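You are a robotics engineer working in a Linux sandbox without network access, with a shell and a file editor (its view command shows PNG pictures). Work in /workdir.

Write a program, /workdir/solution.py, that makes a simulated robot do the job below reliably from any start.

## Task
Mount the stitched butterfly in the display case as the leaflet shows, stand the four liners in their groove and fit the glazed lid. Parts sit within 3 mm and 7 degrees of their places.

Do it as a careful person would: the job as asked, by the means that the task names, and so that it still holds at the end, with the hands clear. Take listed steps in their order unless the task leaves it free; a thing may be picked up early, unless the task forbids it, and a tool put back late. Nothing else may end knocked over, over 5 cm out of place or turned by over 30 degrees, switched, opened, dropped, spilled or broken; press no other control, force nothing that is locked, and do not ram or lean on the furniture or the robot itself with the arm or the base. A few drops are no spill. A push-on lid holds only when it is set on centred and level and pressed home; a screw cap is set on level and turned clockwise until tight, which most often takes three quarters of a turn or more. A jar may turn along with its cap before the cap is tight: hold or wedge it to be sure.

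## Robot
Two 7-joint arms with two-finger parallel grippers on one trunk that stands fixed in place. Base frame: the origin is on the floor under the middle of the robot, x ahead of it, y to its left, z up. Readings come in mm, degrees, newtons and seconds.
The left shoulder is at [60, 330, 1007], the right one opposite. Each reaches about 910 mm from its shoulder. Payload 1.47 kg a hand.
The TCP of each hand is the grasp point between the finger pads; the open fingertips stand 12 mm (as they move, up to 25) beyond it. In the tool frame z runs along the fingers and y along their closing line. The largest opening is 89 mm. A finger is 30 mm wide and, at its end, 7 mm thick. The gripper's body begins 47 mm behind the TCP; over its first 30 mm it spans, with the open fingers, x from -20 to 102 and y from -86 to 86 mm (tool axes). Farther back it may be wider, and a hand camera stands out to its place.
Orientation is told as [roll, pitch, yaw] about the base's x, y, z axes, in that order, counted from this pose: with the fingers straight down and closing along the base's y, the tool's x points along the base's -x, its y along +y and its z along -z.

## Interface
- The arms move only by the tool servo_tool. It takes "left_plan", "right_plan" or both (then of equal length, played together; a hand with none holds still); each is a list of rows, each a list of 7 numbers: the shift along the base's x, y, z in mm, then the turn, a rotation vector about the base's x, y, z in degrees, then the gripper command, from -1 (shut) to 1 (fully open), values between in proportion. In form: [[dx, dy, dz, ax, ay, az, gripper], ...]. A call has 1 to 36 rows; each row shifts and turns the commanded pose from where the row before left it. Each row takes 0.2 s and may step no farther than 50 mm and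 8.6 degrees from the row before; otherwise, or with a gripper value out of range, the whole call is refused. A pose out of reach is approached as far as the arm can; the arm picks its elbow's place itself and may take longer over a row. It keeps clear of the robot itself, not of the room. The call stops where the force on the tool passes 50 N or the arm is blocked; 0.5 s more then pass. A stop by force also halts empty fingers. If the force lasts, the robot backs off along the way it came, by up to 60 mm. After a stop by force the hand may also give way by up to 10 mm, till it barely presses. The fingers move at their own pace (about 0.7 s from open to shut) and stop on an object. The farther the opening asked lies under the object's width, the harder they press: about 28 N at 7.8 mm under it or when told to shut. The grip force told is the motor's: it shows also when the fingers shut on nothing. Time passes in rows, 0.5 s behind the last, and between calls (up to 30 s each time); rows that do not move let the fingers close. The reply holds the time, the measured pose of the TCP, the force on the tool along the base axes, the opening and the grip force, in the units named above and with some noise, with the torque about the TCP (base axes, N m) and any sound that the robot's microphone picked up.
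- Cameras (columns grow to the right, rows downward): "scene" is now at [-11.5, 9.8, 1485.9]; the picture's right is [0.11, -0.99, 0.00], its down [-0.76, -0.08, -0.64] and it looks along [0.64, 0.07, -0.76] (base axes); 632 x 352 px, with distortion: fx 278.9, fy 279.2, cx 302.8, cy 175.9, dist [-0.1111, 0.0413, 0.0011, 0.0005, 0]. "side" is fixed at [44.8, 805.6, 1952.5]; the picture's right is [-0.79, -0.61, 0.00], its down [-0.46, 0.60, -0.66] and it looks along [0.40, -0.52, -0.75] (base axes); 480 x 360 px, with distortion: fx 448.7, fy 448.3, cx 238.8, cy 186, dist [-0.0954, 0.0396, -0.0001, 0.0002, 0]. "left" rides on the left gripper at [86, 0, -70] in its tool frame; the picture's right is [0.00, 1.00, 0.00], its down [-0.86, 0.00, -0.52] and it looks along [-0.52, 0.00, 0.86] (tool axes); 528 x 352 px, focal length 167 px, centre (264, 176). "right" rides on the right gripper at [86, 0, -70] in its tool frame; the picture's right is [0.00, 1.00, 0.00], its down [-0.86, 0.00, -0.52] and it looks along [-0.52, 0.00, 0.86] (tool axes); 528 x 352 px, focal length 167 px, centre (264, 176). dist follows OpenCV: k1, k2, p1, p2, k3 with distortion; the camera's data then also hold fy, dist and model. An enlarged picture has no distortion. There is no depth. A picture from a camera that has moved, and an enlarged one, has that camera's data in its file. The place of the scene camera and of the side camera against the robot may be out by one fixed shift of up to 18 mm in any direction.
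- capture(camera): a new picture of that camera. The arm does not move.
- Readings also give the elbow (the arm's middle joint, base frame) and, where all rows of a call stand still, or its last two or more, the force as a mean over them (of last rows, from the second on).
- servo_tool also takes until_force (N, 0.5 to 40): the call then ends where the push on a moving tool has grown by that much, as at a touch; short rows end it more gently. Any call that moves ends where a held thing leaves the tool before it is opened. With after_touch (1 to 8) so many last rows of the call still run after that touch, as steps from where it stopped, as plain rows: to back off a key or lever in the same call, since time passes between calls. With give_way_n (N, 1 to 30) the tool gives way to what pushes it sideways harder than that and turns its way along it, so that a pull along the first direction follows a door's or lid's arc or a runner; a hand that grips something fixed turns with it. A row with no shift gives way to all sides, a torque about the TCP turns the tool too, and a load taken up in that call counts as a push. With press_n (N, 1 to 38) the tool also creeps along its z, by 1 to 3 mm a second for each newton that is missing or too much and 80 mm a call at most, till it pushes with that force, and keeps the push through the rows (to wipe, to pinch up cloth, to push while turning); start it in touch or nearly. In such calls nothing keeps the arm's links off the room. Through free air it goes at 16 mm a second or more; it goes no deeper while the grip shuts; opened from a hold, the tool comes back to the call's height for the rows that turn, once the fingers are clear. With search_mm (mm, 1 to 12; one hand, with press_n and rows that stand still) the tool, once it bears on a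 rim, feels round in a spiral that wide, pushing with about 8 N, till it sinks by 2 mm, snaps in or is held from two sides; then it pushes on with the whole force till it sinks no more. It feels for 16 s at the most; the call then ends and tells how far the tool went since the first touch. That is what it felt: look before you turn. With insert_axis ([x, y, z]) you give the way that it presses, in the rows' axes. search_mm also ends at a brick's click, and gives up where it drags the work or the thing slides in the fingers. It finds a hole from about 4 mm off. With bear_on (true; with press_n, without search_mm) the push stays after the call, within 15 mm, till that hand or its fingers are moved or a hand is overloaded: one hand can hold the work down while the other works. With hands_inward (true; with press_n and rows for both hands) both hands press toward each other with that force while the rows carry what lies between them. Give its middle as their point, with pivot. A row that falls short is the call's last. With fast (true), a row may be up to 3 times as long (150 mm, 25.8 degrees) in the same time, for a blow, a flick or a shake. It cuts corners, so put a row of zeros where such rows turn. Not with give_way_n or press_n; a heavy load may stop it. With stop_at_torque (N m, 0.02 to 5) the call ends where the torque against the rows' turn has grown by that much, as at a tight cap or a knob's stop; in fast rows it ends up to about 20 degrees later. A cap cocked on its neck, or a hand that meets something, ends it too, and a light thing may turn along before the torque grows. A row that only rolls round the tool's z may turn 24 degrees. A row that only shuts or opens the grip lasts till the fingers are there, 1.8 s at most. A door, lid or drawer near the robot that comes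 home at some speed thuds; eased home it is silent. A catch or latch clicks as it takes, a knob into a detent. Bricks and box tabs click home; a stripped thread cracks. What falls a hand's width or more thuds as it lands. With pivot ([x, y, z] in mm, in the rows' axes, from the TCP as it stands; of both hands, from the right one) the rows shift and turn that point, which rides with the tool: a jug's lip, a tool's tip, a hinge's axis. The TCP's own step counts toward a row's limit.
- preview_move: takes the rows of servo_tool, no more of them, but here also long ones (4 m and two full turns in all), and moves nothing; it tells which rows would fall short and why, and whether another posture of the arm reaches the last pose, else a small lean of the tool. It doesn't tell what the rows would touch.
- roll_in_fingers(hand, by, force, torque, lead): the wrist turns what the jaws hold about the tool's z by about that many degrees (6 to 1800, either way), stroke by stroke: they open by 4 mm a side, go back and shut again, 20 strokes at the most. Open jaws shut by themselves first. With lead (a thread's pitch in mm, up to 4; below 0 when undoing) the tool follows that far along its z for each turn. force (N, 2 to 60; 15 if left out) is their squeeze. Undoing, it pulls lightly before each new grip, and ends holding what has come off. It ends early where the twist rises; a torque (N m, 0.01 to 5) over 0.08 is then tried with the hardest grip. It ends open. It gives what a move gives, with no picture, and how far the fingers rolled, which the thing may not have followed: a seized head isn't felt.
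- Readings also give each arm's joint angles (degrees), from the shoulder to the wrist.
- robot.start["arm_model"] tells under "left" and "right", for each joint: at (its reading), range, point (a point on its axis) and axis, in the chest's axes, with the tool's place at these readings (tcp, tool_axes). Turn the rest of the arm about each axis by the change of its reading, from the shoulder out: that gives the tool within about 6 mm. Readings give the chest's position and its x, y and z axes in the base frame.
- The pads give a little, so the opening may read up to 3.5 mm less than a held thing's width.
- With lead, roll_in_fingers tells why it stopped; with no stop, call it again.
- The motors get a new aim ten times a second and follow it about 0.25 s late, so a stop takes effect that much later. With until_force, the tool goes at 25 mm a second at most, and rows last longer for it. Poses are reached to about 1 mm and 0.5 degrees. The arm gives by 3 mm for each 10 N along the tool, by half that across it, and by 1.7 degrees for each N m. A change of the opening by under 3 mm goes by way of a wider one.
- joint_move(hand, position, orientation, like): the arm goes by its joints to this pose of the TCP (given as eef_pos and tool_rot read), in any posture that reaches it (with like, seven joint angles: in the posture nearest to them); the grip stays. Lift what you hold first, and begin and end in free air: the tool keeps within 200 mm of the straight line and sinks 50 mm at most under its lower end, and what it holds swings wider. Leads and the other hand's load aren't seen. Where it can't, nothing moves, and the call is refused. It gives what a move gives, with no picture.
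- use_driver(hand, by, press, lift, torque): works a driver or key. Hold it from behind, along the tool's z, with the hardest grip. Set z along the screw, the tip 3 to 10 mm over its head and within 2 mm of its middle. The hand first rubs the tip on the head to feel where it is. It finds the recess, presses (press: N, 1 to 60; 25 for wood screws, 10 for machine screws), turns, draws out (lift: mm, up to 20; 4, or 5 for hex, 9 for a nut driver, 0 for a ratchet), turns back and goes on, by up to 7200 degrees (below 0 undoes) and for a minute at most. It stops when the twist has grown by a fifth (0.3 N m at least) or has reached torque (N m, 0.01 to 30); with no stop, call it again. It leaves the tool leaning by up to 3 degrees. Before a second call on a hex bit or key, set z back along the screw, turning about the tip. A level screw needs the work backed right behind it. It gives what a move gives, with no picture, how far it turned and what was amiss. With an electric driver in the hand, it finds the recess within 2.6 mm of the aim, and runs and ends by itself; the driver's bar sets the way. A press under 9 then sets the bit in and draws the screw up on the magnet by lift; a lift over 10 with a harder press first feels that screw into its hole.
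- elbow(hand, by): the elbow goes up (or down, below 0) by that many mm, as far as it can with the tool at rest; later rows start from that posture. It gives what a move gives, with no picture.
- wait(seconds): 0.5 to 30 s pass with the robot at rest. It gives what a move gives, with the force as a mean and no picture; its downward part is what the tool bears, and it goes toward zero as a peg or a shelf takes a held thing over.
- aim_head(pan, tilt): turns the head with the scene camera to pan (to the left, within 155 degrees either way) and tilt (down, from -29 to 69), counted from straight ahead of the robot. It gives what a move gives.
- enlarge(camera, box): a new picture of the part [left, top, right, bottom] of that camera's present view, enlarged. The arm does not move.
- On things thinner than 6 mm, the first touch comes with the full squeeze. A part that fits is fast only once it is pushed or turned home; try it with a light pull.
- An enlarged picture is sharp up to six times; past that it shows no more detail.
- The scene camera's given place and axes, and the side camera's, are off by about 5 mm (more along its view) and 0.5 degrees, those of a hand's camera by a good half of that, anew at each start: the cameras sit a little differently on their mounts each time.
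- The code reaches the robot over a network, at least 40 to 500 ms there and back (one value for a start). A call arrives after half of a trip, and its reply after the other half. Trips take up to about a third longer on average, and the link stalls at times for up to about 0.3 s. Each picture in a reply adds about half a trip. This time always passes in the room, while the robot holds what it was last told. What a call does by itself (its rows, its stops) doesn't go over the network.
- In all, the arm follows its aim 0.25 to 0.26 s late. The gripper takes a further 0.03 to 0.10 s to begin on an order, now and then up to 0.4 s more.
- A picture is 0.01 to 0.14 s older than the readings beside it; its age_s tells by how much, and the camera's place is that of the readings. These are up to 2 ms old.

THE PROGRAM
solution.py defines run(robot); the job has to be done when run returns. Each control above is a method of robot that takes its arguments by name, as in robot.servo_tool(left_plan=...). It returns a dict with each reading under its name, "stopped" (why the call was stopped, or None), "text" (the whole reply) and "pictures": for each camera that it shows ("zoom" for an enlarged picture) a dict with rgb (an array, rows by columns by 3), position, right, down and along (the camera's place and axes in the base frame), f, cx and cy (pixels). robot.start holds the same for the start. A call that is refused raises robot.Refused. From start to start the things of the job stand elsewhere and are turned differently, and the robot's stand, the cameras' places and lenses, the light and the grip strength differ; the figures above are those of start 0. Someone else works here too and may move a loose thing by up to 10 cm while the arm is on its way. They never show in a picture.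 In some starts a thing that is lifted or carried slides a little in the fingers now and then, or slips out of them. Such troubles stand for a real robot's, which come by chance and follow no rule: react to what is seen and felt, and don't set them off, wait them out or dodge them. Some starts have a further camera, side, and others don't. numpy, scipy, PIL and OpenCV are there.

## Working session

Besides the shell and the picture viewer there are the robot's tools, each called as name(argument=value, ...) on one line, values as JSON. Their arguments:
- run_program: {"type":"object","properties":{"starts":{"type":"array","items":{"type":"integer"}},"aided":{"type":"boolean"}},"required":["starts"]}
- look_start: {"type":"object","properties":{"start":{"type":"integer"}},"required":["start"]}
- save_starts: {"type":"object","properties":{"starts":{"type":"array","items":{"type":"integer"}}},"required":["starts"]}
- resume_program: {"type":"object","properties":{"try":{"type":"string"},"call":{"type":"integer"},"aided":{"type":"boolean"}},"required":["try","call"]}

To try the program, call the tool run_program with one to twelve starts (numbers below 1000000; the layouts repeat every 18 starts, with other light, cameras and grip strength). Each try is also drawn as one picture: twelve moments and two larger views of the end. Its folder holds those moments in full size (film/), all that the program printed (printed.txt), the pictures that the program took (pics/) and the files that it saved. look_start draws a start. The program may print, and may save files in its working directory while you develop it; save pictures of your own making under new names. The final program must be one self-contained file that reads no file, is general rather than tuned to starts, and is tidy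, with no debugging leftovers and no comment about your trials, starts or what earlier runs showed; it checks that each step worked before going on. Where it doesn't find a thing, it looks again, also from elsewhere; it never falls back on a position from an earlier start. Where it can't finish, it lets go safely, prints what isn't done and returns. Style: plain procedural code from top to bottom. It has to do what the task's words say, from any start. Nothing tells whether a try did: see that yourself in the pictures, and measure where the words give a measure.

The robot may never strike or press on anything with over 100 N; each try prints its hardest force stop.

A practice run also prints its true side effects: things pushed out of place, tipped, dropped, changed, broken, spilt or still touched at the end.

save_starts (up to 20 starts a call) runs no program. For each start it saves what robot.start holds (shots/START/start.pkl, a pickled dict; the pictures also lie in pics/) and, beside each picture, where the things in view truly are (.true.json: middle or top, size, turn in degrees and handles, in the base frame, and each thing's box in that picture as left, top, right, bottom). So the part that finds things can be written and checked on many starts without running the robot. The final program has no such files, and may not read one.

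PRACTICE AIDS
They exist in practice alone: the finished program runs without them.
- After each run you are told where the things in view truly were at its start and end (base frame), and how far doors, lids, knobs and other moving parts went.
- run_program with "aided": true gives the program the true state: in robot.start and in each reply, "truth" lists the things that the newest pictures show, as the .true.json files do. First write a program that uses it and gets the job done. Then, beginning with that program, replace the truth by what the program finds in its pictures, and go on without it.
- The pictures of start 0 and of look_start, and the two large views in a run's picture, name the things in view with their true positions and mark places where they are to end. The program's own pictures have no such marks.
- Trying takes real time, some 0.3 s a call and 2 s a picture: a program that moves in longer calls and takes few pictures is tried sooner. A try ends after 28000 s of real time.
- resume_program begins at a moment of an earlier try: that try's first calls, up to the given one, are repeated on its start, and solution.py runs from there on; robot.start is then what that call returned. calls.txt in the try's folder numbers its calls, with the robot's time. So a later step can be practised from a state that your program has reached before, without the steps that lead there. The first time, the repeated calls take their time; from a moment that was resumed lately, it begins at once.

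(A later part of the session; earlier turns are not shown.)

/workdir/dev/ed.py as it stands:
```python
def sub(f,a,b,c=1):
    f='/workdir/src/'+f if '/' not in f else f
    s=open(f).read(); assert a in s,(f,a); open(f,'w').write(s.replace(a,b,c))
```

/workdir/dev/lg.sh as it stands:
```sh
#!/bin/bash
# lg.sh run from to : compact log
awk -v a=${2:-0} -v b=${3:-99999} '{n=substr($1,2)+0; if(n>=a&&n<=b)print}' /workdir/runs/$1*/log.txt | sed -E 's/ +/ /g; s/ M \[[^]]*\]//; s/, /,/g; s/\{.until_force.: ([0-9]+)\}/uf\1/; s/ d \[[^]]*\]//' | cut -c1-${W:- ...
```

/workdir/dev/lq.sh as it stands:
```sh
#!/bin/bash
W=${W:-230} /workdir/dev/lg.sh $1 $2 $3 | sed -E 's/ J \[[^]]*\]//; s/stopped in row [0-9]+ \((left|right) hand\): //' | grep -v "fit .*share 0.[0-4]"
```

```bash
cd /workdir; wc -l src/*.py; cat src/6_hold.py
```

```text
   92 src/0_head.py
  112 src/1_shapes.py
  171 src/2_vision.py
  169 src/3_wings.py
  160 src/4_robot.py
  311 src/5_find.py
  281 src/6_hold.py
  374 src/7_job.py
 1670 total


# ---------------------------------------------------------------- taking hold; a grip is a hand's pose in a thing's frame and a width

def holding(tips, width):
    """The hand's pose whose fingertips lie at this pose when they hold something so wide."""
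    return tips @ shift(z=finger_length(width))


def both_ways(tips, width):
    return [(holding(tips, width) @ turn(z=angle), width) for angle in (0, 180)]


def easiest(hands, grips, poses):
    """Of these hands and grips, the pair that suits all of a thing's poses best."""
    return min(product(hands, grips), key=lambda pair: sum(strain(pair[0], pose @ pair[1][0]) for pose in poses))


def close_on(hand, goal, width):
    """Leads the open fingers straight in to a pose and shuts them. Tells whether they hold something so wide."""
    if move(hand, [goal], step=4, until_force=5) and norm(offset(hand_pose(hand), goal)[:3]) > 1.3:
        move(hand, [goal], step=2, until_force=4)
    if norm(offset(hand_pose(hand), goal)[:3]) < 3.5:
        set_fingers(hand, width - 9)
        if -3.5 < opening(hand) - width < 7.8:
            return True
        set_fingers(hand, width + 10)
    move(hand, [hand_pose(hand) @ shift(z=30)], step=10, rest=0)
    return False


def held_at(hand, pose, grip):
    """Where a thing from this pose lies in a hand's frame, now that the fingers have centred it."""
    return shift(0, *(inv(hand_pose(hand)) @ pose @ grip)[1:3, 3]) @ inv(grip)


def take_hold(name, hand, grip, width, usual=True):
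    """Closes the hand on a thing, after a last look at it if it stands as usual. Tells whether it holds it."""
    pose = STATE["at"][name]
    make_ready(hand)
    if not travel(hand, pose @ grip @ shift(z=20 if usual else 55), width + (13 if usual else 9)):
        park(hand)
        return False
    if usual:
        pose = follow(name, pose, [look_at(hand, name, pose)], [10, 5, 0, 5, 0, 4] if name in LINERS else FLAT, 6)
        if pose is None:
            return False
        STATE["at"][name] = pose
    settle(hand, pose @ grip @ shift(z=16 if usual else 25), [[0, 0, -25]], 1.2)
    return close_on(hand, pose @ grip @ shift(z=-2 if STATE["tried"].get(name) else 0), width)


def grasps(hand):
    move(hand, [], rest=1)
    return opening(hand) > max(STATE["width"][hand], 0) + 2.5


def skin(solid):
    """Points along the edges of a convex solid."""
    edges = {tuple(sorted(pair)) for face in ConvexHull(solid).simplices for pair in combinations(face, 2)}
    return np.vstack([np.linspace(solid[one], solid[two], int(norm(solid[one] - solid[two]) / 1.5) + 2) for one, two in edges])


def pinches(name):
    """The places where fingers from above get a hold on a thing as it lies: a cost, the tips' frame and the width."""
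    pose, found = STATE["at"][name], []
    points = np.unique(np.vstack([skin(solid) for solid in THINGS[name]["shape"]]).round(1), axis=0)
    floor = max(carry(pose, points)[:, 2].min(), STATE["table"]) + 1.3
    closings = [turn(y=90)] + [turn(z=angle) for angle in range(0, 180, 15 if name in WINGS else 90)]
    frames = [closing @ turn(x=pitch) for closing in closings for pitch in range(0, 360, 15)]
    frames += [turn(*-rotvec(pose)) @ turn(z=angle) for angle in range(0, 180, 10) if name not in LINERS]
    for frame in [frame for frame in frames if lean(pose @ frame) < 40]:
        x, y, z = carry(inv(frame), points).T
        centre, height = middle(name, inv(frame)), (pose @ frame)[2]
        for across in np.arange(y.min() - 10, y.max() + 10, 8 if name in LINERS else 3):
            between = np.abs(y - across) < 16
            lowest = (box((x[between].min() - 11, x[between].max() + 11), (across - 16, across + 16), [0]) @ height[:3]).min() + height[3]
            for tip in {max(z[between].max() - depth, (floor - lowest) / height[2]) for depth in (4.7, 7, 11, 16, 23, 33)}:
                within = np.minimum(16 - np.abs(y - across), z - tip)
                if within.max() < 2.5:
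                    continue
                low, high = x[within > -1.5].min(), x[within > -1.5].max()
                sides = [np.c_[y, z, within][(within > 2.5) & (np.abs(x - end) < 0.7)] for end in (low, high)]
                if high - low > 70 or min(map(len, sides)) == 0:
                    continue
                skew = norm(sides[0][:, None, :2] - sides[1][:, :2], axis=2).min() / (high - low + 1)
                firm = min(min(side[:, 2].max(), 6) + 0.25 * min(norm(np.ptp(side[:, :2], axis=0)), 12) for side in sides)
                if skew < 0.45:
                    found.append((9 - firm + 12 * skew + abs(across - centre[1]) / 25, frame @ shift((low + high) / 2, across, tip), high - low))
    return found


def surroundings(name):
    """The solids of all that stands around a thing."""
    at = STATE["at"]
    around = [carry(at["case"], slab(190, 160, 0, PAD))] + known_liners(name)
    return around + [solid for other in at if other != name and other not in LINERS for solid in solids(other, at[other])]


def overreach(points):
    """How far these points go into the space behind the case's first place, where the leaflet stands."""
    return max(0, points[:, 0].max() - STATE["home"]["case"][0, 3] - 130)


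def hand_solids(pose, width):
    return gripper(pose, width + 9) + gripper(pose, width)[:2] + housing(pose)


def relays(name, first):
    """The series of grips by which a thing can go from hand to hand, from this grip to its usual one."""
    thing = THINGS[name]
    for between, last in product([[]] + [[grip] for grip in both_ways(*thing["heel"])], both_ways(thing["grip"], thing["width"])):
        series = [first, *between, last]
        if all(crowding(hand_solids(*one), hand_solids(*two), 2) + crowding(housing(one[0]), housing(two[0]), 25) == 0
               for one, two in zip(series, series[1:])):
            yield series


def meeting(giver, own, other):
    """Where a thing is handed over between these two poses of the hands in its frame: how awkward that is, and its pose."""
    level, options = np.eye(4), []
    level[:3, :3] = Rotation.align_vectors([0, SIDE[giver], 0], own[:3, 2] - other[:3, 2])[0].as_matrix()
    for spin in range(0, 360, 10):
        pose = shift(STATE["edge"] + 115, 0, STATE["table"] + 180) @ turn(y=spin) @ level @ shift(*-carry(other, [0, 0, -25]))
        options.append((sum(2 * abs(hand[0, 2]) + hand[0, 2] + 8 * max(0, -hand[2, 2]) + (1 - hand[0, 1]) ** 2
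                            for hand in (pose @ own, pose @ other)), pose))
    return min(options, key=lambda option: option[0])


def plan_pick(name):
    """The hand that picks up a thing which doesn't stand as usual, and the grips that lead to the one for mounting it.
    They end in None where the thing first has to be laid somewhere else. Gives None twice if it can't be picked up."""
    thing, pose, around = THINGS[name], STATE["at"][name], surroundings(name)
    seat, options, plans = STATE["at"]["case"] @ thing["seat"], [], []
    for cost, tips, width in [(-2, thing["grip"], thing["width"])] + (pinches(name) if "heel" in thing else []):
        for grip in both_ways(tips, width):
            hand = pose @ grip[0]
            spare = np.vstack(hand_solids(hand, width))[:, 2].min() - STATE["table"]
            if spare > 0.5 and lean(hand) < 42:
                again = sum(norm(offset(grip[0], earlier)) < 12 for earlier in STATE["tried"].get(name, []))
                options.append((cost + (lean(hand) / 20) ** 2 + max(0, 2.5 - spare) + 4 * again, tips is thing["grip"], grip))
    for cost, usual, grip in sorted(options, key=lambda option: option[0]):
        if plans and cost + 4 * (not usual) > min(plan[0] for plan in plans):
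            continue
        fingers = hand_solids(pose @ grip[0], grip[1])
        if crowding(fingers, around, 0.5):
            continue
        cost += 1.5 * crowding(fingers, around, 2.5) + overreach(np.vstack(fingers))
        reaching = {hand: max(strain(hand, pose @ grip[0] @ shift(z=back)) for back in (0, 55)) for hand in SIDE}
        plans += [(cost + 30 + reaching[hand] / 3, hand, [grip, None]) for hand in SIDE]
        for series, hand in product([[grip]] if usual else list(relays(name, grip)), SIDE):
            last = hand if len(series) % 2 else OTHER[hand]
            effort = reaching[hand] + strain(last, seat @ series[-1][0]) + 3 * (last != thing["hand"])
            passing = sum(2 + meeting(giver, one[0], two[0])[0] for giver, one, two in zip((hand, OTHER[hand]), series, series[1:]))
            plans.append((cost + passing + effort / 3, hand, series))
    return min(plans + [(80, None, None)], key=lambda plan: plan[0])[1:]


def ways_out(name, around):
    """The pushes that best take a thing toward open space: a cost, the heading and the distance."""
    pose, options = STATE["at"][name], []
    for angle, far in product(heading(pose) + np.arange(0, 360, 15), (35, 70, 105, 140)):
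        way = [shift(*carry(turn(z=angle), [part * far, 0, 0])) @ pose for part in (0.25, 0.5, 0.75, 1)]
        goal = middle(name, way[-1])
        if corners(name, way[-1])[:, 0].min() > STATE["edge"] + 10:
            cost = 80 * sum(crowding(solids(name, step), around, 0.3) for step in way) + crowding(solids(name, way[-1]), around, 20)
            cost += 50 * sum(norm(goal - earlier) < 30 for earlier in STATE["swept"]) + far / 20 + overreach(goal + ring(80)) / 2
            options.append((cost + min(strain(hand, holding(shift(*goal) @ turn(z=-90), 0)) for hand in SIDE), angle, far))
    return sorted(options)[:40]


def sweep_clear(name):
    """Pushes a thing that the fingers can't get hold of toward open space, with the broad or the narrow side of the shut fingers."""
    pose, around, options = STATE["at"][name], surroundings(name), []
    points = np.vstack([skin(solid) for solid in solids(name, pose)])
    for (cost, angle, far), aside, (turned, deep, wide) in product(ways_out(name, around), (0, -6, 6, -12, 12), ((0, 7, 16), (90, 16, 6))):
        frame = shift(*points.mean(0)[:2]) @ turn(z=angle) @ shift(y=aside)
        x, y, z = carry(inv(frame), points).T
        top, stroke = z[np.abs(y) < wide].max(initial=0), frame[:3, 0] * (far + 9)
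        for tip in np.arange(max(z.min(), STATE["table"]) + 2, top - 2.5, 3):
            start = holding(frame @ shift(x[(np.abs(y) < wide + 4) & (z > tip - 2)].min() - deep - 9, 0, tip) @ turn(z=turned), 0)
            if not any(crowding(gripper(shift(*stroke * part) @ start, 0), around, 2) for part in np.linspace(0, 1, 6)):
                cost += abs(aside) + turned / 20 + 3 * max(0, 8 - top + tip)
                options += [(cost + strain(hand, way) + strain(hand, shift(*stroke) @ way) + overreach(np.vstack(hand_solids(way, 0))),
                             hand, way, stroke) for hand in SIDE for way in (start, start @ turn(z=180))]
                break
    if not options:
        raise Unfinished("the " + name + " lies where the fingers can't get at it")
    _, hand, start, stroke = min(options, key=lambda option: option[0])
    STATE["swept"] += [middle(name, pose), middle(name, pose) + stroke]
    make_ready(hand)
    if travel(hand, shift(z=50) @ start, 0) and move(hand, [start], step=5, until_force=4):
        move(hand, [shift(*stroke) @ start], step=4.5, until_force=5)
        STATE["at"][name] = shift(*0.8 * (hand_pose(hand) - start)[:2, 3]) @ pose
    rise(hand, 60)
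    for other in ("case", "block" if name in LINERS else "board"):
        with suppress(Unfinished):
            find_large(other, hand, STATE["at"].get(other, pose)[:3, 3])


def hand_over(name, giver, own, grip, width):
    """Passes a thing that one hand holds at the pose own to the other hand. Gives its pose in that hand's frame, or None."""
    taker = OTHER[giver]
    pose = meeting(giver, own, grip)[1]
    if contorted(giver) and lean(hand_pose(giver)) < 45:
        park(giver)
    travel(giver, pose @ own, clear=150, step=25)
    pose = hand_pose(giver) @ inv(own)
    if not grasps(giver) or not travel(taker, pose @ grip @ shift(z=80), width + 9):
        return None
    for _ in range(3):
        move(taker, [pose @ grip @ shift(z=30)], width + 9, step=12)
        pics = [look_at(hand, name, pose) for hand in SIDE]
        seen = follow(name, pose, without(pics, [solid for pic in pics for solid in pic["blockers"]]), [2, 2, 2, 3, 3, 3], 2.5)
        STATE["at"][name] = pose = pose if seen is None else seen
        settle(taker, pose @ grip @ shift(z=24), [[0, 0, -25]], 1)
        if close_on(taker, pose @ grip, width):
            held = held_at(taker, pose, grip)
            set_fingers(giver, opening(giver) + 10)
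            move(giver, [hand_pose(giver) @ shift(z=30), hand_pose(giver) @ shift(z=100)], step=15)
            return held
        if not grasps(giver):
            break
    move(taker, [hand_pose(taker) @ shift(z=70)], step=15)
    return None


def pick_up(name):
    """Lifts a part and gets it into its usual grip. Gives the hand and the part's pose in its frame, or None twice."""
    thing, pose = THINGS[name], STATE["at"][name]
    usual = lean(pose) < 12 and name not in STATE["tried"]
    if usual:
        hand, *series = easiest([thing["hand"]], both_ways(thing["grip"], thing["width"]), [pose, STATE["at"]["case"] @ thing["seat"]])
    else:
        hand, series = plan_pick(name)
    if hand is None:
        sweep_clear(name)
        return None, None
    if not take_hold(name, hand, *series[0], usual):
        STATE["tried"].setdefault(name, []).append(series[0][0])
        if usual and name in LINERS:
            del STATE["at"][name]
        return None, None
    held = held_at(hand, STATE["at"][name], series[0][0])
    rise(hand, 14, 3)
    if not grasps(hand):
        set_down(name, hand, held)
        return None, None
    if not usual:
        rise(hand, 50)
    for grip in series[1:]:
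        passed = hand_over(name, hand, inv(held), *grip) if grip and grasps(hand) else None
        if passed is None:
            STATE["tried"].setdefault(name, []).append(series[0][0])
            park(OTHER[hand])
            set_down(name, hand, held)
            return None, None
        hand, held = OTHER[hand], passed
    if len(series) > 1:
        park(OTHER[hand])
        travel(hand, upright(hand_pose(hand)), step=25)
        make_ready(hand)
    return hand, held


def set_down(name, hand, held):
    """Lays what a hand may still hold back where it came from, and opens the hand."""
    if grasps(hand):
        travel(hand, upright(hand_pose(hand)), step=25)
        home = STATE["home"][name]
        goal = home @ inv(held)
        if lean(goal) > 40 or strain(hand, goal) > 25:
            goal = upright(hand_pose(hand))
            goal = shift(*middle(name, home) - middle(name, goal @ held)) @ goal
        goal = shift(z=STATE["table"] + 50 - corners(name, goal @ held)[:, 2].min()) @ goal
        travel(hand, goal, clear=goal[2, 3] - STATE["table"], step=20)
        rise(hand, -52, 4, until_force=4)
    STATE["at"][name] = hand_pose(hand) @ held
    STATE["tried"].setdefault(name, [])
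    set_fingers(hand, opening(hand) + 8)
    move(hand, [hand_pose(hand) @ shift(z=45)], step=8, rest=0)
```

```bash
cd /workdir; cat src/7_job.py; cat dev/e13.py; cat dev/build.py
```

```text
# ---------------------------------------------------------------- making room

def feel(hand, spot, force, within):
    """Lowers the shut fingers onto a spot, given as a pose. Gives how much higher they met something, or None."""
    goal = holding(spot, 0)
    travel(hand, shift(z=within + 2) @ goal, 0, clear=goal[2, 3] + within + 2 - STATE["table"])
    if move(hand, [shift(z=-within - force / 2) @ goal], step=2, until_force=force):
        return None
    return hand_pose(hand)[2, 3] + 0.3 - goal[2, 3]


def measure_table():
    """Learns the table's height by touching the lid."""
    for _ in range(3):
        lid = find_large("lid", "right", np.array([STATE["edge"] + 150, -350]))
        spots = [lid @ shift(0, side * 75.5, THINGS["lid"]["top"]) @ turn(z=angle) for side in (-1, 1) for angle in (0, 180)]
        higher = feel("right", min(spots, key=lambda spot: strain("right", spot)), 4, 12)
        rise("right", 40)
        if higher is not None and abs(higher) < 10:
            STATE["table"] = lid[2, 3] + higher
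            return
    raise Unfinished("the lid isn't to be felt")


def near(pose, goal, within):
    return norm(pose[:2, 3] - goal[:2, 3]) < within and abs(wrapped(heading(pose) - heading(goal), 180)) < within / 2


def slide(name, hands, grips, way):
    """Drags a thing along the table through these poses, and looks whether it got there."""
    for _ in range(5):
        pose = STATE["at"][name]
        if near(pose, way[-1], 10):
            return
        goals = [goal @ turn(z=180 * round((heading(pose) - heading(goal)) / 180)) for goal in way]
        hand, (grip, width) = easiest(hands, grips, [pose, goals[-1]])
        if take_hold(name, hand, grip, width):
            pose = STATE["at"][name]
            held = inv(hand_pose(hand)) @ pose
            move(hand, [upright(goal, pose[2, 3]) @ inv(held) for goal in goals], step=5, until_force=15)
            STATE["at"][name] = pose = upright(hand_pose(hand) @ held, pose[2, 3])
            set_fingers(hand, width + 8)
            rise(hand, 45)
            pose = follow(name, pose, [look_at(hand, name, pose)], FLAT, 6)
            if pose is not None:
                STATE["at"][name] = pose
                continue
        find_large(name, hand, STATE["at"][name][:3, 3])
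    raise Unfinished("the " + name + " can't be slid")


def wall_grips(height, angles, width=10):
    """Grips on the walls of the case or the lid; the angle 0 stands for the front wall."""
    return [grip for angle in angles for along in (-50, 0, 50) for grip in both_ways(
        turn(z=angle) @ shift(along, width / 2 - (95 if angle % 180 else 80), height) @ turn(z=90), width)]


def work_place(case, block):
    """A place for the case, nearer to the robot, where the hands reach all of it."""
    place = shift(-45, min(0, block[1, 3] - case[1, 3]) - 8) @ case
    while place[0, 3] > STATE["edge"] + 98 and min(
            spare_reach(thing["hand"], holding(place @ thing["seat"] @ thing["grip"], thing["width"]))
            for thing in THINGS.values() if "seat" in thing) < 40:
        place = shift(-5) @ place
    return place


def fetch_case(hands):
    place = STATE["place"]
    grips = wall_grips(22, [0], 16.5 if "near liner" in STATE["mounted"] else 10)
    slide("case", hands, grips, [shift(STATE["at"]["case"][0, 3] - place[0, 3] - 10) @ place, place])


def make_room():
    """Slides the lid and the liner block to the right and draws the case forward."""
    survey()
    STATE["edge"] = front_edge(STATE["survey"])
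    measure_table()
    calibrate("right", "lid")
    case = find_large("case", "right", np.array([STATE["edge"] + 280, 0]))
    block = find_large("block", "right", carry(case, [0, -170, 0]))
    lid = STATE["at"]["lid"]
    STATE["home"], STATE["place"] = {"case": case, "block": block}, work_place(case, block)
    nearer = min(0, corners("case", case)[:, 0].min() - corners("block", block)[:, 0].max() - 14)
    aside = shift(nearer, corners("case", STATE["place"])[:, 1].min() - corners("block", block)[:, 1].max() - 25) @ block
    room = corners("block", aside)[:, 1].min() - corners("lid", lid)[:, 1].max()
    slide("lid", ["right"], wall_grips(19, (0, 90, 180, 270), 9), [shift(min(0, STATE["edge"] + 125 - lid[0, 3]), min(0, room - 30)) @ lid])
    slide("block", ["right"], both_ways(shift(0, -18, 30) @ turn(z=90), 6), [shift(nearer) @ block, aside])
    fetch_case(["right"])
    calibrate("left", "case")
    calibrate_head()


def find_parts():
    """Finds the board and the parts of the butterfly, and learns the wings' stitching."""
    with suppress(Unfinished):
        find_large("board", "left", carry(STATE["at"]["case"], [-250, 0, 0]))
    for group in (WINGS[:2], WINGS[:2], WINGS[2:], WINGS[2:], ["body"]):
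        find_part([name for name in group if name not in STATE["at"]])


# ---------------------------------------------------------------- mounting

def watch(name, hand, pose, spread):
    """Looks at a thing at the case, and at the case, and notes where they are. Tells whether both were seen."""
    case = STATE["at"]["case"]
    head = [look("scene", carry(case, ring(135) + [0, 0, 30]))] if name == "lid" else []
    if spread == "liner":
        pose = follow_liner(name, pose, look_at(hand, name, pose))
    elif spread:
        pose = follow(name, pose, [look_at(hand, name, pose)] + head, spread, 2.5 if name in LINERS else 10)
    if pose is None:
        return False
    STATE["at"][name] = pose
    case = follow("case", case, without([look_at(hand, "case", case)] + head, solids(name, pose)), FLAT, 6)
    if case is None:
        return False
    STATE["at"]["case"] = case
    return True


def hover(name, hand, held, spot):
    """Brings the held thing over a spot in the case. Gives its pose in the hand's frame, or None if it or the case is lost."""
    for height in (max(8, 40 - spot[2, 3]), 8, 8, 8, 8):
        travel(hand, shift(z=height) @ STATE["at"]["case"] @ spot @ inv(held), clear=50 - held[2, 3], step=20)
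        spread = [6] * 6 if THINGS[name]["kind"] in ("wing", "lid") else None
        if not grasps(hand) or not watch(name, hand, hand_pose(hand) @ held, spread):
            return None
        held = inv(hand_pose(hand)) @ STATE["at"][name]
        if np.abs(offset(shift(z=8) @ STATE["at"]["case"] @ spot, STATE["at"][name])).max() < 3.5:
            return held
    return None


def regrip(name, hand, pose):
    """Takes a new hold on a thing that stands at this pose, if the fingers are too high or too low on it."""
    thing = THINGS[name]
    higher = hand_pose(hand)[2, 3] - holding(pose @ thing["grip"], thing["width"])[2, 3]
    if abs(higher) > 2.5:
        set_fingers(hand, thing["width"] + 4)
        rise(hand, -higher, 2, until_force=4)
        set_fingers(hand, thing["width"] - 9)


def gauge(name, hand, held, spot):
    """Stands the held thing on a level spot in the case, which shows how it sits in the fingers."""
    held = hover(name, hand, held, spot)
    if held is None:
        return None
    settle(hand, shift(z=8) @ STATE["at"]["case"] @ spot @ inv(held), [held[:3, 3]], 1)
    if rise(hand, -20, 2, until_force=8) or not grasps(hand):
        return None
    pose = upright(hand_pose(hand) @ held, STATE["table"] + spot[2, 3])
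    if name in LINERS:
        regrip(name, hand, pose)
    if not watch(name, hand, pose, "liner" if name in LINERS else None):
        return None
    held = inv(hand_pose(hand)) @ STATE["at"][name]
    rise(hand, THINGS[name]["rim"] - spot[2, 3] + 3)
    return held


def insert_liner(name, hand, held, attempt):
    """Dips one end of a liner into the case and up against the wall there, then the other end, and lowers it along its own wall."""
    seat, half, rim = THINGS[name]["seat"], THINGS[name]["length"] / 2, THINGS[name]["rim"]
    slant, outward = np.degrees(3.5 / half), np.sign(np.r_[seat[:2, 3], 0])
    way = [STATE["at"]["case"] @ shift(*out * outward) @ upright(seat, height) @ shift(half + along) @ turn(y=dip) @ shift(-half) @ inv(held)
           for along, out, height, dip in ((-2.5, -1.5, rim + 2, slant), (-2.5, -1.5, rim - 4, slant), (1.6, -1.5, rim - 4, slant),
                                           (1.6, -1.5, rim - 4, 0), (1.2, -1.5, PAD + 4, 0), (1.2, 0.7, PAD + 3, 0))]
    settle(hand, way[0], carry(held, THINGS[name]["foot"]), 0.9)
    return move(hand, way[1:], step=2, until_force=5 + attempt) and sink(name, hand, held, 0)


def insert_part(name, hand, held, attempt):
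    """Lowers a part of the butterfly or the lid straight into its seat, and feels for the seat if it stops short."""
    thing, short = THINGS[name], 3 if name == "body" else 0
    above = STATE["at"]["case"] @ upright(thing["seat"], thing["rim"] + 2) @ inv(held)
    settle(hand, above, carry(held, thing["foot"]), 0.4 if thing["rim"] == PAD else 0.6)
    if not sink(name, hand, held, short):
        move(hand, [], rest=5, press_n=12, search_mm=2 + attempt)
    return over_seat(name, hand, held) < short + 2.5


def over_seat(name, hand, held):
    return hand_pose(hand)[2, 3] - (STATE["at"]["case"] @ THINGS[name]["seat"] @ inv(held))[2, 3]


def sink(name, hand, held, short):
    """Pushes the held thing down until it is so far short of its seat. Tells whether it got there."""
    rise(hand, 1.5 * short - 4 - over_seat(name, hand, held), 1.5, until_force=20)
    return over_seat(name, hand, held) < short + 2.5


def insert(name, hand, held):
    """Brings the held thing into its seat. Tells whether it went in."""
    seat, rim = THINGS[name]["seat"], THINGS[name]["rim"]
    for attempt in range(4):
        if name in LINERS:
            held = gauge(name, hand, held, shift(*8.25 * np.sign(seat[:2, 3])) @ upright(seat, WALL))
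        elif name == "body":
            held = gauge(name, hand, held, shift(0, -13, PAD))
        else:
            held = hover(name, hand, held, upright(seat, rim))
        if held is None:
            return False
        if (insert_liner if name in LINERS else insert_part)(name, hand, held, attempt):
            return grasps(hand)
        rise(hand, rim - seat[2, 3] + 8 - over_seat(name, hand, held))
    return False


def press_home(name, hand, within=9):
    """Presses on a thing's top with shut fingers. Tells whether the top is at the right height."""
    thing, heights = THINGS[name], []
    for x, y in ((0, 75.5), (-90.5, 0), (90.5, 0), (0, -75.5)) if name == "lid" else ((0, 0),):
        spot = upright(hand_pose(hand))
        spot[:3, 3] = carry(STATE["at"]["case"] @ thing["seat"], [x, y, thing["top"]])
        heights.append(feel(hand, spot, 15, within))
    rise(hand, 35)
    return all(higher is not None and abs(higher) < 2 for higher in heights)


def in_place(name, slack=1):
    seat = STATE["at"]["case"] @ THINGS[name]["seat"]
    errors = [offset(seat @ turn(z=angle), STATE["at"][name]) for angle in ((0,) if name in BUTTERFLY else (0, 180))]
    return any(norm(error[:3]) < 2.5 * slack and norm(error[3:]) < 5 * slack for error in errors)


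def is_seated(name, hand):
    """Looks whether a thing that was let go sits in its place."""
    spread = {"liner": [0, 2, 0, 0, 0, 2], "body": [3, 3, 0, 0, 3, 3], "lid": FLAT}.get(THINGS[name]["kind"], [3] * 6)
    return all(watch(name, hand, STATE["at"]["case"] @ THINGS[name]["seat"], free) for free in (None, spread)) and in_place(name)


def goes_home(name):
    """Presses on a part that was found at its seat. Tells whether it then sits as it should."""
    pose, hand, exact = STATE["at"][name], THINGS[name]["hand"], in_place(name)
    make_ready(hand)
    seated = press_home(name, hand, 30) and (exact or is_seated(name, hand))
    STATE["at"][name] = pose
    return seated


def mount(name):
    """Puts a part into its place in the case."""
    thing = THINGS[name]
    for attempt in range(14):
        if attempt or name not in STATE["home"] or name in STATE["tried"]:
            find(name)
        if in_place(name, 2.5) and goes_home(name):
            break
        hand, held = pick_up(name)
        if held is None:
            continue
        if insert(name, hand, held):
            STATE["at"][name] = hand_pose(hand) @ held
            STATE["tried"].setdefault(name, [])
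            set_fingers(hand, thing["width"] + 5)
            rise(hand, 35, 7)
            if (name in WINGS and is_seated(name, hand)) or (press_home(name, hand) and is_seated(name, hand)):
                break
        else:
            may_cover_case = name == "lid" and not grasps(hand)
            rise(hand, 20)
            set_down(name, hand, held)
            if not may_cover_case and not near(find_large("case", hand, STATE["place"][:3, 3]), STATE["place"], 25):
                fetch_case(SIDE)
    else:
        raise Unfinished("the " + name + " doesn't go in")
    STATE["mounted"].append(name)


def take_out(name):
    """Lifts a part out of the case and lays it back where it came from."""
    STATE["mounted"].remove(name)
    for _ in range(3):
        find(name)
        if norm(offset(STATE["at"]["case"], STATE["at"][name])[:2]) > 100:
            return
        hand, held = pick_up(name)
        if held is not None:
            set_down(name, hand, held)
            return


def disturbed_parts():
    """The parts of the butterfly that don't look seated in either of two views."""
    names = BUTTERFLY
    for view in ((170, -10, 14), (150, 20, 5, -30)):
        if names:
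            look_down("left", carry(find_large("case", "left", STATE["place"][:3, 3]), [0, 0, WALL]), 100, *view)
            names = [name for name in names if not is_seated(name, "left")]
    return names


def look_over():
    """Presses home any part of the butterfly that later work has disturbed, or else builds up anew from that part on."""
    for attempt in range(4):
        disturbed = disturbed_parts()
        if not disturbed:
            return
        if attempt == 1:
            again = BUTTERFLY[BUTTERFLY.index(disturbed[0]):]
            for name in reversed(again):
                take_out(name)
            for name in again:
                mount(name)
        elif attempt < 3:
            for name in disturbed:
                press_home(name, "left", 30)
    print("May sit askew:", ", ".join(disturbed))


def push(name, tips, goal):
    """Pushes a thing along the table with two spread fingers, whose tips touch it at this pose in its frame."""
    pose, grip = STATE["at"][name], holding(tips, 70)
    travel("right", pose @ grip @ shift(0, -8, 70), 70)
    if move("right", [pose @ grip @ shift(0, -8, 0)], step=5, until_force=8):
        move("right", [pose @ grip, upright(goal, pose[2, 3]) @ grip], step=5, until_force=20)
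        STATE["at"][name] = upright(hand_pose("right") @ inv(grip), pose[2, 3])
    move("right", [hand_pose("right") @ shift(0, -8, 0), hand_pose("right") @ shift(0, -8, 70)], step=15)


def put_back():
    """Pushes the case and the liner block back to where they stood: first to the left, then away from the robot."""
    for name, depth, height in (("case", 80, 19), ("block", 66, 4)):
        home = STATE["home"][name]
        for _ in range(4):
            pose = find_large(name, "right", STATE["at"][name][:3, 3])
            right, ahead = offset(home, pose)[:2]
            if right > 12:
                push(name, shift(95 + 16, 0, height) @ turn(z=90), home @ shift(y=ahead))
            elif ahead < -12:
                push(name, shift(0, -depth - 16, 5), home @ shift(right))
            else:
                break
    park("right")


def begin(robot):
    STATE.update(robot=robot, read=dict(robot.start), table=740.0, calibrated=[], at={}, mounted=[], stitches={}, tried={}, swept=[],
                 mount={camera: np.zeros(6) for camera in ("left", "right", "scene")}, width={hand: 89 for hand in SIDE})
    STATE["whole"] = {hand: read_picture(robot.start["pictures"][hand], hand) for hand in SIDE}
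    STATE["wrist"] = {hand: inv(hand_pose(hand)) @ STATE["whole"][hand]["given"] for hand in SIDE}
    order("aim_head", pan=0, tilt=50)
    STATE["whole"]["scene"] = read_picture(order("capture", camera="scene")["pictures"]["scene"], "scene")


def let_go():
    """Lowers whatever a hand still holds onto what lies below it, and takes both hands away."""
    for hand in SIDE:
        if grasps(hand):
            rise(hand, STATE["table"] + 25 - hand_pose(hand)[2, 3], 5, until_force=4)
            set_fingers(hand, opening(hand) + 10)
        park(hand)


def run(robot):
    begin(robot)
    try:
        make_room()
        find_parts()
        for group in (BUTTERFLY, LINERS):
            for name in group:
                mount(name)
            look_over()
        mount("lid")
        put_back()
    except (Unfinished, robot.Refused) as reason:
        let_go()
        print("Stopped, because", reason)
        print("Not mounted:", ", ".join(name for name in PARTS if name not in STATE["mounted"]) or "nothing")
STATE.setdefault("tried", {})
DROPS = {}
_hover = hover
def hover(name, hand, held, spot):
    if name not in DROPS: return _hover(name, hand, held, spot)
    frac = DROPS.pop(name)
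    a = hand_pose(hand); a[2, 3] = STATE["table"] + 50 - held[2, 3]
    b = STATE["at"]["case"] @ spot @ inv(held); b[2, 3] = a[2, 3]
    move(hand, [a], step=20, rest=0)
    rows = rows_between(hand, a, b, 20); k = int(frac * len(rows))
    g = lambda w: float(np.clip(w / 44.5 - 1, -1, 1))
    order("servo_tool", **{hand + "_plan": [[*map(float, r), g(THINGS[name]["width"] + (14 if i >= k else -9))] for i, r in enumerate(rows[:k + 5])][:36]})
    set_fingers(hand, STATE["width"][hand])
    LOG("DROP", name, round(frac, 2))
    return None
def lay(name, x, y, rx, ry, yaw, up=10):
    if name not in STATE["home"]: find(name)
    hand, held = pick_up(name)
    if held is None: return
    pose = shift(x, y, 0) @ turn(z=yaw - 90) @ turn(rx, ry)
    pose = shift(z=STATE["table"] + up - min(corners(name, pose)[:, 2].min(), np.vstack(gripper(pose @ inv(held), THINGS[name]["width"] + 25))[:, 2].min())) @ pose
    travel(hand, pose @ inv(held), clear=120, step=30)
    set_fingers(hand, THINGS[name]["width"] + 25)
    move(hand, [hand_pose(hand) @ shift(z=60)], step=20)
    STATE["at"][name] = pose; STATE["tried"][name] = []
    LOG("DROP", name)
    find(name)
def topple(name, rel):
    if name not in STATE["home"]: find(name)
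    hand, held = pick_up(name)
    if held is None: return
    pose = STATE["at"]["case"] @ rel
    if name in LINERS: pose = min([pose, pose @ turn(z=180)], key=lambda p: strain(hand, p @ inv(held)))
    travel(hand, shift(z=40) @ pose @ inv(held), clear=110, step=25)
    move(hand, [pose @ inv(held)], step=5, until_force=3)
    set_fingers(hand, THINGS[name]["width"] + 10)
    move(hand, [hand_pose(hand) @ shift(z=60)], step=20)
    STATE["at"][name] = pose; STATE["tried"][name] = []
    LOG("DROP", name)
_D["cap"] = 1100
try:
    make_room()
    k = min((676, 672, 631, 625), key=lambda v: abs(v - STATE["home"]["case"][0, 3]))
    side = lambda a, out, z, tilt, along=0: turn(z=a) @ shift(along, out, z) @ turn(x=tilt)
    P = {676: [side(0, 105, 2, 20), side(180, 98, 2, 20), None, side(-90, 120, 2, 20, 15)],
         672: [None, side(180, 120, 2, 20), side(-90, 112, 2, 20, 30), side(-90, 124, 2, 20, 20)],
         631: [None, side(180, 108, 2, 20), side(-50, 190, 2, 20), side(-90, 110, 2, 15)],
         625: [side(-60, 200, 2, 20), None, side(-90, 116, 2, 20, -20), side(-90, 170, 16, -20, 70)]}[k]
    for n, rel in zip(LINERS, P):
        if rel is not None: topple(n, rel)
        mount(n)
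except Unfinished as e: LOG("UNFINISHED", e); print("UNFINISHED", e)
import sys, glob, pickle, base64, zlib
src=''.join(open(f).read() for f in sorted(glob.glob('/workdir/src/[0-9]_*.py')))
if len(sys.argv)>1 and sys.argv[1]=='final':
    open('/workdir/solution.py','w').write(src); sys.exit()
res='';n=0;code=''
if len(sys.argv)>2 and sys.argv[1]=='exp': code=open(sys.argv[2]).read()
elif len(sys.argv)>2:   # build.py run call [code]
    n=int(sys.argv[2]); st=pickle.load(open(glob.glob(f'/workdir/runs/{sys.argv[1]}*/state{n:03d}.pkl')[0],'rb'))
    for w in st['whole'].values(): w['shape']=w['gray'].shape; w.pop('rgb',None); w.pop('gray')
    for s in st['stitches'].values(): s['looks']=s['looks']
    res=base64.b85encode(zlib.compress(pickle.dumps(st))).decode(); code=open(sys.argv[3]).read() if len(sys.argv)>3 else 'job()'
tr=open('/workdir/dev/trace.txt').read().split()
open('/workdir/solution.py','w').write(src+f'\n_RESUME={res!r}\n_RESUME_N={n}\n_RESUME_CODE={code!r}\n_TRACE={tr!r}\n'+open('/workdir/dev/debug.py').read())
```

```bash
cd /workdir/dev; python3 - <<'E'
from ed import sub
sub('6_hold.py','STATE["home"]["case"][0, 3] - 130)','STATE["home"]["case"][0, 3] - 110)')
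E
python3 build.py exp e13.py
```

```text
(no output)
```

run_program(starts=[2,4,7,9], aided=true)

```text
start 2: the program ran to its end; ended at 707 s after 413 calls; force stops 0; side effects: none; picture: runs/032_start2/film.png
truly, at the start (base frame, mm): display case middle [676.0, -83.0, 756.0], turned -91.0 degrees; hind wing middle [662.0, 185.0, 750.0], turned 25.0 degrees; fore wing middle [563.0, 115.0, 759.0], turned -92.0 degrees; hind wing middle [475.0, 235.0, 755.0], turned -92.0 degrees; fore wing middle [566.0, 217.0, 759.0], turned -92.0 degrees; butterfly body middle [657.0, 99.0, 757.0], turned 146.0 degrees; long liner middle [562.0, -85.0, 763.0], turned -90.0 degrees; long liner middle [526.0, -85.0, 763.0], turned -90.0 degrees; short liner middle [490.0, -85.0, 763.0], turned -90.0 degrees; short liner middle [454.0, -85.0, 763.0], turned -90.0 degrees; glazed lid middle [576.0, -390.0, 754.0], turned -93.0 degrees; wing board middle [519.0, 167.0, 747.0], turned -92.0 degrees; liner block middle [508.0, -85.0, 747.0], turned -90.0 degrees; embroidery hoop middle [754.0, 188.0, 744.0], turned -20.0 degrees; lint roller middle [710.0, 410.0, 766.0], turned -85.0 degrees
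truly, at the end (base frame, mm): display case middle [551.0, -90.0, 756.0], turned -91.0 degrees; hind wing middle [662.0, 185.0, 750.0], turned 25.0 degrees; fore wing middle [563.0, 115.0, 759.0], turned -92.0 degrees; hind wing middle [475.0, 235.0, 755.0], turned -92.0 degrees; fore wing middle [566.0, 217.0, 759.0], turned -92.0 degrees; butterfly body middle [657.0, 99.0, 757.0], turned 146.0 degrees; long liner middle [618.0, -91.0, 763.0], turned -91.0 degrees; long liner middle [484.0, -89.0, 763.0], turned 89.0 degrees; short liner middle [553.0, -9.0, 763.0], turned -1.0 degrees; short liner middle [551.0, -172.0, 763.0], turned 179.0 degrees; glazed lid middle [527.0, -536.0, 754.0], turned -93.0 degrees; liner block middle [509.0, -316.0, 747.0], turned -93.0 degrees; butterfly leaflet middle [880.0, -85.0, 873.0], turned -90.0 degrees; wing board middle [519.0, 167.0, 747.0], turned -92.0 degrees; embroidery hoop middle [754.0, 188.0, 744.0], turned -20.0 degrees; lint roller middle [710.0, 410.0, 766.0], turned -85.0 degrees
calls 413 real 635 sim 706.6 mounted 4

start 4: the program ran to its end; ended at 730 s after 379 calls; force stops 0; side effects: none; picture: runs/032_start4/film.png
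truly, at the start (base frame, mm): display case middle [672.0, -53.0, 756.0], turned -88.0 degrees; hind wing middle [491.0, 133.0, 755.0], turned -95.0 degrees; fore wing middle [656.0, 137.0, 753.0], turned 168.0 degrees; hind wing middle [503.0, 265.0, 755.0], turned -95.0 degrees; fore wing middle [593.0, 242.0, 759.0], turned -95.0 degrees; butterfly body middle [500.0, 199.0, 763.0], turned -95.0 degrees; long liner middle [562.0, -35.0, 763.0], turned -90.0 degrees; long liner middle [526.0, -35.0, 763.0], turned -90.0 degrees; short liner middle [490.0, -35.0, 763.0], turned -90.0 degrees; short liner middle [454.0, -35.0, 763.0], turned -90.0 degrees; glazed lid middle [562.0, -374.0, 754.0], turned -97.0 degrees; wing board middle [543.0, 195.0, 747.0], turned -95.0 degrees; liner block middle [508.0, -35.0, 747.0], turned -90.0 degrees; butterfly leaflet middle [880.0, -35.0, 873.0], turned -90.0 degrees; linen square middle [843.0, -473.0, 753.0]; wool pressing mat middle [840.0, -470.0, 746.0], turned -90.0 degrees
truly, at the end (base frame, mm): display case middle [579.0, -57.0, 756.0], turned -89.0 degrees; hind wing middle [491.0, 133.0, 755.0], turned -95.0 degrees; fore wing middle [656.0, 137.0, 753.0], turned 168.0 degrees; hind wing middle [503.0, 265.0, 755.0], turned -95.0 degrees; fore wing middle [593.0, 242.0, 759.0], turned -95.0 degrees; butterfly body middle [500.0, 199.0, 763.0], turned -95.0 degrees; long liner middle [646.0, -56.0, 763.0], turned -89.0 degrees; long liner middle [512.0, -58.0, 763.0], turned -89.0 degrees; short liner middle [578.0, 25.0, 763.0], turned -179.0 degrees; short liner middle [581.0, -139.0, 763.0], turned -180.0 degrees; glazed lid middle [511.0, -510.0, 754.0], turned -98.0 degrees; liner block middle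 [503.0, -283.0, 747.0], turned -93.0 degrees; butterfly leaflet middle [887.0, -34.0, 873.0], turned -88.0 degrees; wing board middle [543.0, 195.0, 747.0], turned -95.0 degrees; embroidery hoop middle [754.0, 238.0, 744.0], turned -20.0 degrees; wool pressing mat middle [840.0, -470.0, 746.0], turned -90.0 degrees
calls 379 real 647 sim 728.5 mounted 4

start 7: the program ran to its end; ended at 560 s after 330 calls; force stops 0; side effects: none; picture: runs/032_start7/film.png
truly, at the start (base frame, mm): display case middle [631.0, 4.0, 756.0], turned -94.0 degrees; hind wing middle [441.0, 174.0, 755.0], turned -81.0 degrees; fore wing middle [619.0, 234.0, 753.0], turned -148.0 degrees; hind wing middle [421.0, 304.0, 755.0], turned -81.0 degrees; fore wing middle [515.0, 304.0, 759.0], turned -81.0 degrees; butterfly body middle [435.0, 240.0, 763.0], turned -81.0 degrees; long liner middle [512.0, 15.0, 763.0], turned -90.0 degrees; long liner middle [476.0, 15.0, 763.0], turned -90.0 degrees; short liner middle [440.0, 15.0, 763.0], turned -90.0 degrees; short liner middle [404.0, 15.0, 763.0], turned -90.0 degrees; glazed lid middle [507.0, -248.0, 754.0], turned 104.0 degrees; liner block middle [458.0, 15.0, 747.0], turned -90.0 degrees; wing board middle [477.0, 246.0, 747.0], turned -81.0 degrees; butterfly leaflet middle [830.0, 15.0, 873.0], turned -90.0 degrees; embroidery hoop middle [704.0, 288.0, 744.0], turned -20.0 degrees
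truly, at the end (base frame, mm): display case middle [595.0, -1.0, 756.0], turned -95.0 degrees; hind wing middle [444.0, 221.0, 755.0], turned -79.0 degrees; fore wing middle [619.0, 234.0, 753.0], turned -148.0 degrees; hind wing middle [419.0, 350.0, 755.0], turned -79.0 degrees; fore wing middle [512.0, 353.0, 759.0], turned -79.0 degrees; butterfly body middle [435.0, 286.0, 763.0], turned -79.0 degrees; long liner middle [662.0, -7.0, 763.0], turned -95.0 degrees; long liner middle [529.0, 6.0, 763.0], turned -95.0 degrees; short liner middle [603.0, 81.0, 763.0], turned -5.0 degrees; short liner middle [589.0, -82.0, 763.0], turned 174.0 degrees; glazed lid middle [491.0, -463.0, 754.0], turned 103.0 degrees; liner block middle [458.0, -224.0, 747.0], turned -91.0 degrees; butterfly leaflet middle [832.0, 15.0, 873.0], turned -90.0 degrees; wing board middle [477.0, 295.0, 747.0], turned -79.0 degrees; lint roller middle [660.0, 510.0, 766.0], turned -85.0 degrees; embroidery hoop middle [704.0, 288.0, 744.0], turned -20.0 degrees
calls 330 real 505 sim 558.8 mounted 4

start 9: the program ran to its end; ended at 769 s after 475 calls; force stops 0; side effects: none; picture: runs/032_start9/film.png
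truly, at the start (base frame, mm): display case middle [625.0, -63.0, 756.0], turned -88.0 degrees; hind wing middle [449.0, 141.0, 755.0], turned -91.0 degrees; fore wing middle [612.0, 134.0, 753.0], turned 3.0 degrees; hind wing middle [452.0, 273.0, 755.0], turned -91.0 degrees; fore wing middle [544.0, 256.0, 759.0], turned -91.0 degrees; butterfly body middle [454.0, 207.0, 763.0], turned -91.0 degrees; long liner middle [510.0, -35.0, 763.0], turned -89.0 degrees; long liner middle [474.0, -36.0, 763.0], turned -89.0 degrees; short liner middle [438.0, -36.0, 763.0], turned -89.0 degrees; short liner middle [402.0, -37.0, 763.0], turned -89.0 degrees; glazed lid middle [467.0, -296.0, 754.0], turned -93.0 degrees; wing board middle [497.0, 206.0, 747.0], turned -91.0 degrees; liner block middle [456.0, -36.0, 747.0], turned -89.0 degrees; embroidery hoop middle [704.0, 238.0, 744.0], turned -20.0 degrees; linen square middle [793.0, -473.0, 753.0]; wool pressing mat middle [790.0, -470.0, 746.0], turned -90.0 degrees
truly, at the end (base frame, mm): 
calls 475 real 711 sim 768.2 mounted 4
```

```bash
cd /workdir/dev; for s in 2 4 7 9; do echo == $s; W=160 ./lq.sh 032_start$s 0 2000 | grep -iE "sweep|DROP|UNFIN|mount " | head -20; done; python3 build.py
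```

```text
== 2
[81] DROP far liner
[81] > mount far liner
[87] > sweep_clear far liner
[159] DROP near liner
[159] > mount near liner
[165] > sweep_clear near liner
[182] > sweep_clear near liner
[239] > mount left liner
[282] DROP right liner
[282] > mount right liner
[288] > sweep_clear right liner
[305] > sweep_clear right liner
[326] > sweep_clear right liner
[340] > sweep_clear right liner
== 4
[68] > mount far liner
[113] DROP near liner
[113] > mount near liner
[119] > sweep_clear near liner
[195] DROP left liner
[195] > mount left liner
[275] DROP right liner
[275] > mount right liner
[281] > sweep_clear right liner
[302] > sweep_clear right liner
== 7
[67] > mount far liner
[110] DROP near liner
[110] > mount near liner
[116] > sweep_clear near liner
[188] DROP left liner
[188] > mount left liner
[271] DROP right liner
[271] > mount right liner
== 9
[81] DROP far liner
[81] > mount far liner
[174] > mount near liner
[220] DROP left liner
[220] > mount left liner
[226] > sweep_clear left liner
[240] > sweep_clear left liner
[375] DROP right liner
[375] > mount right liner
```

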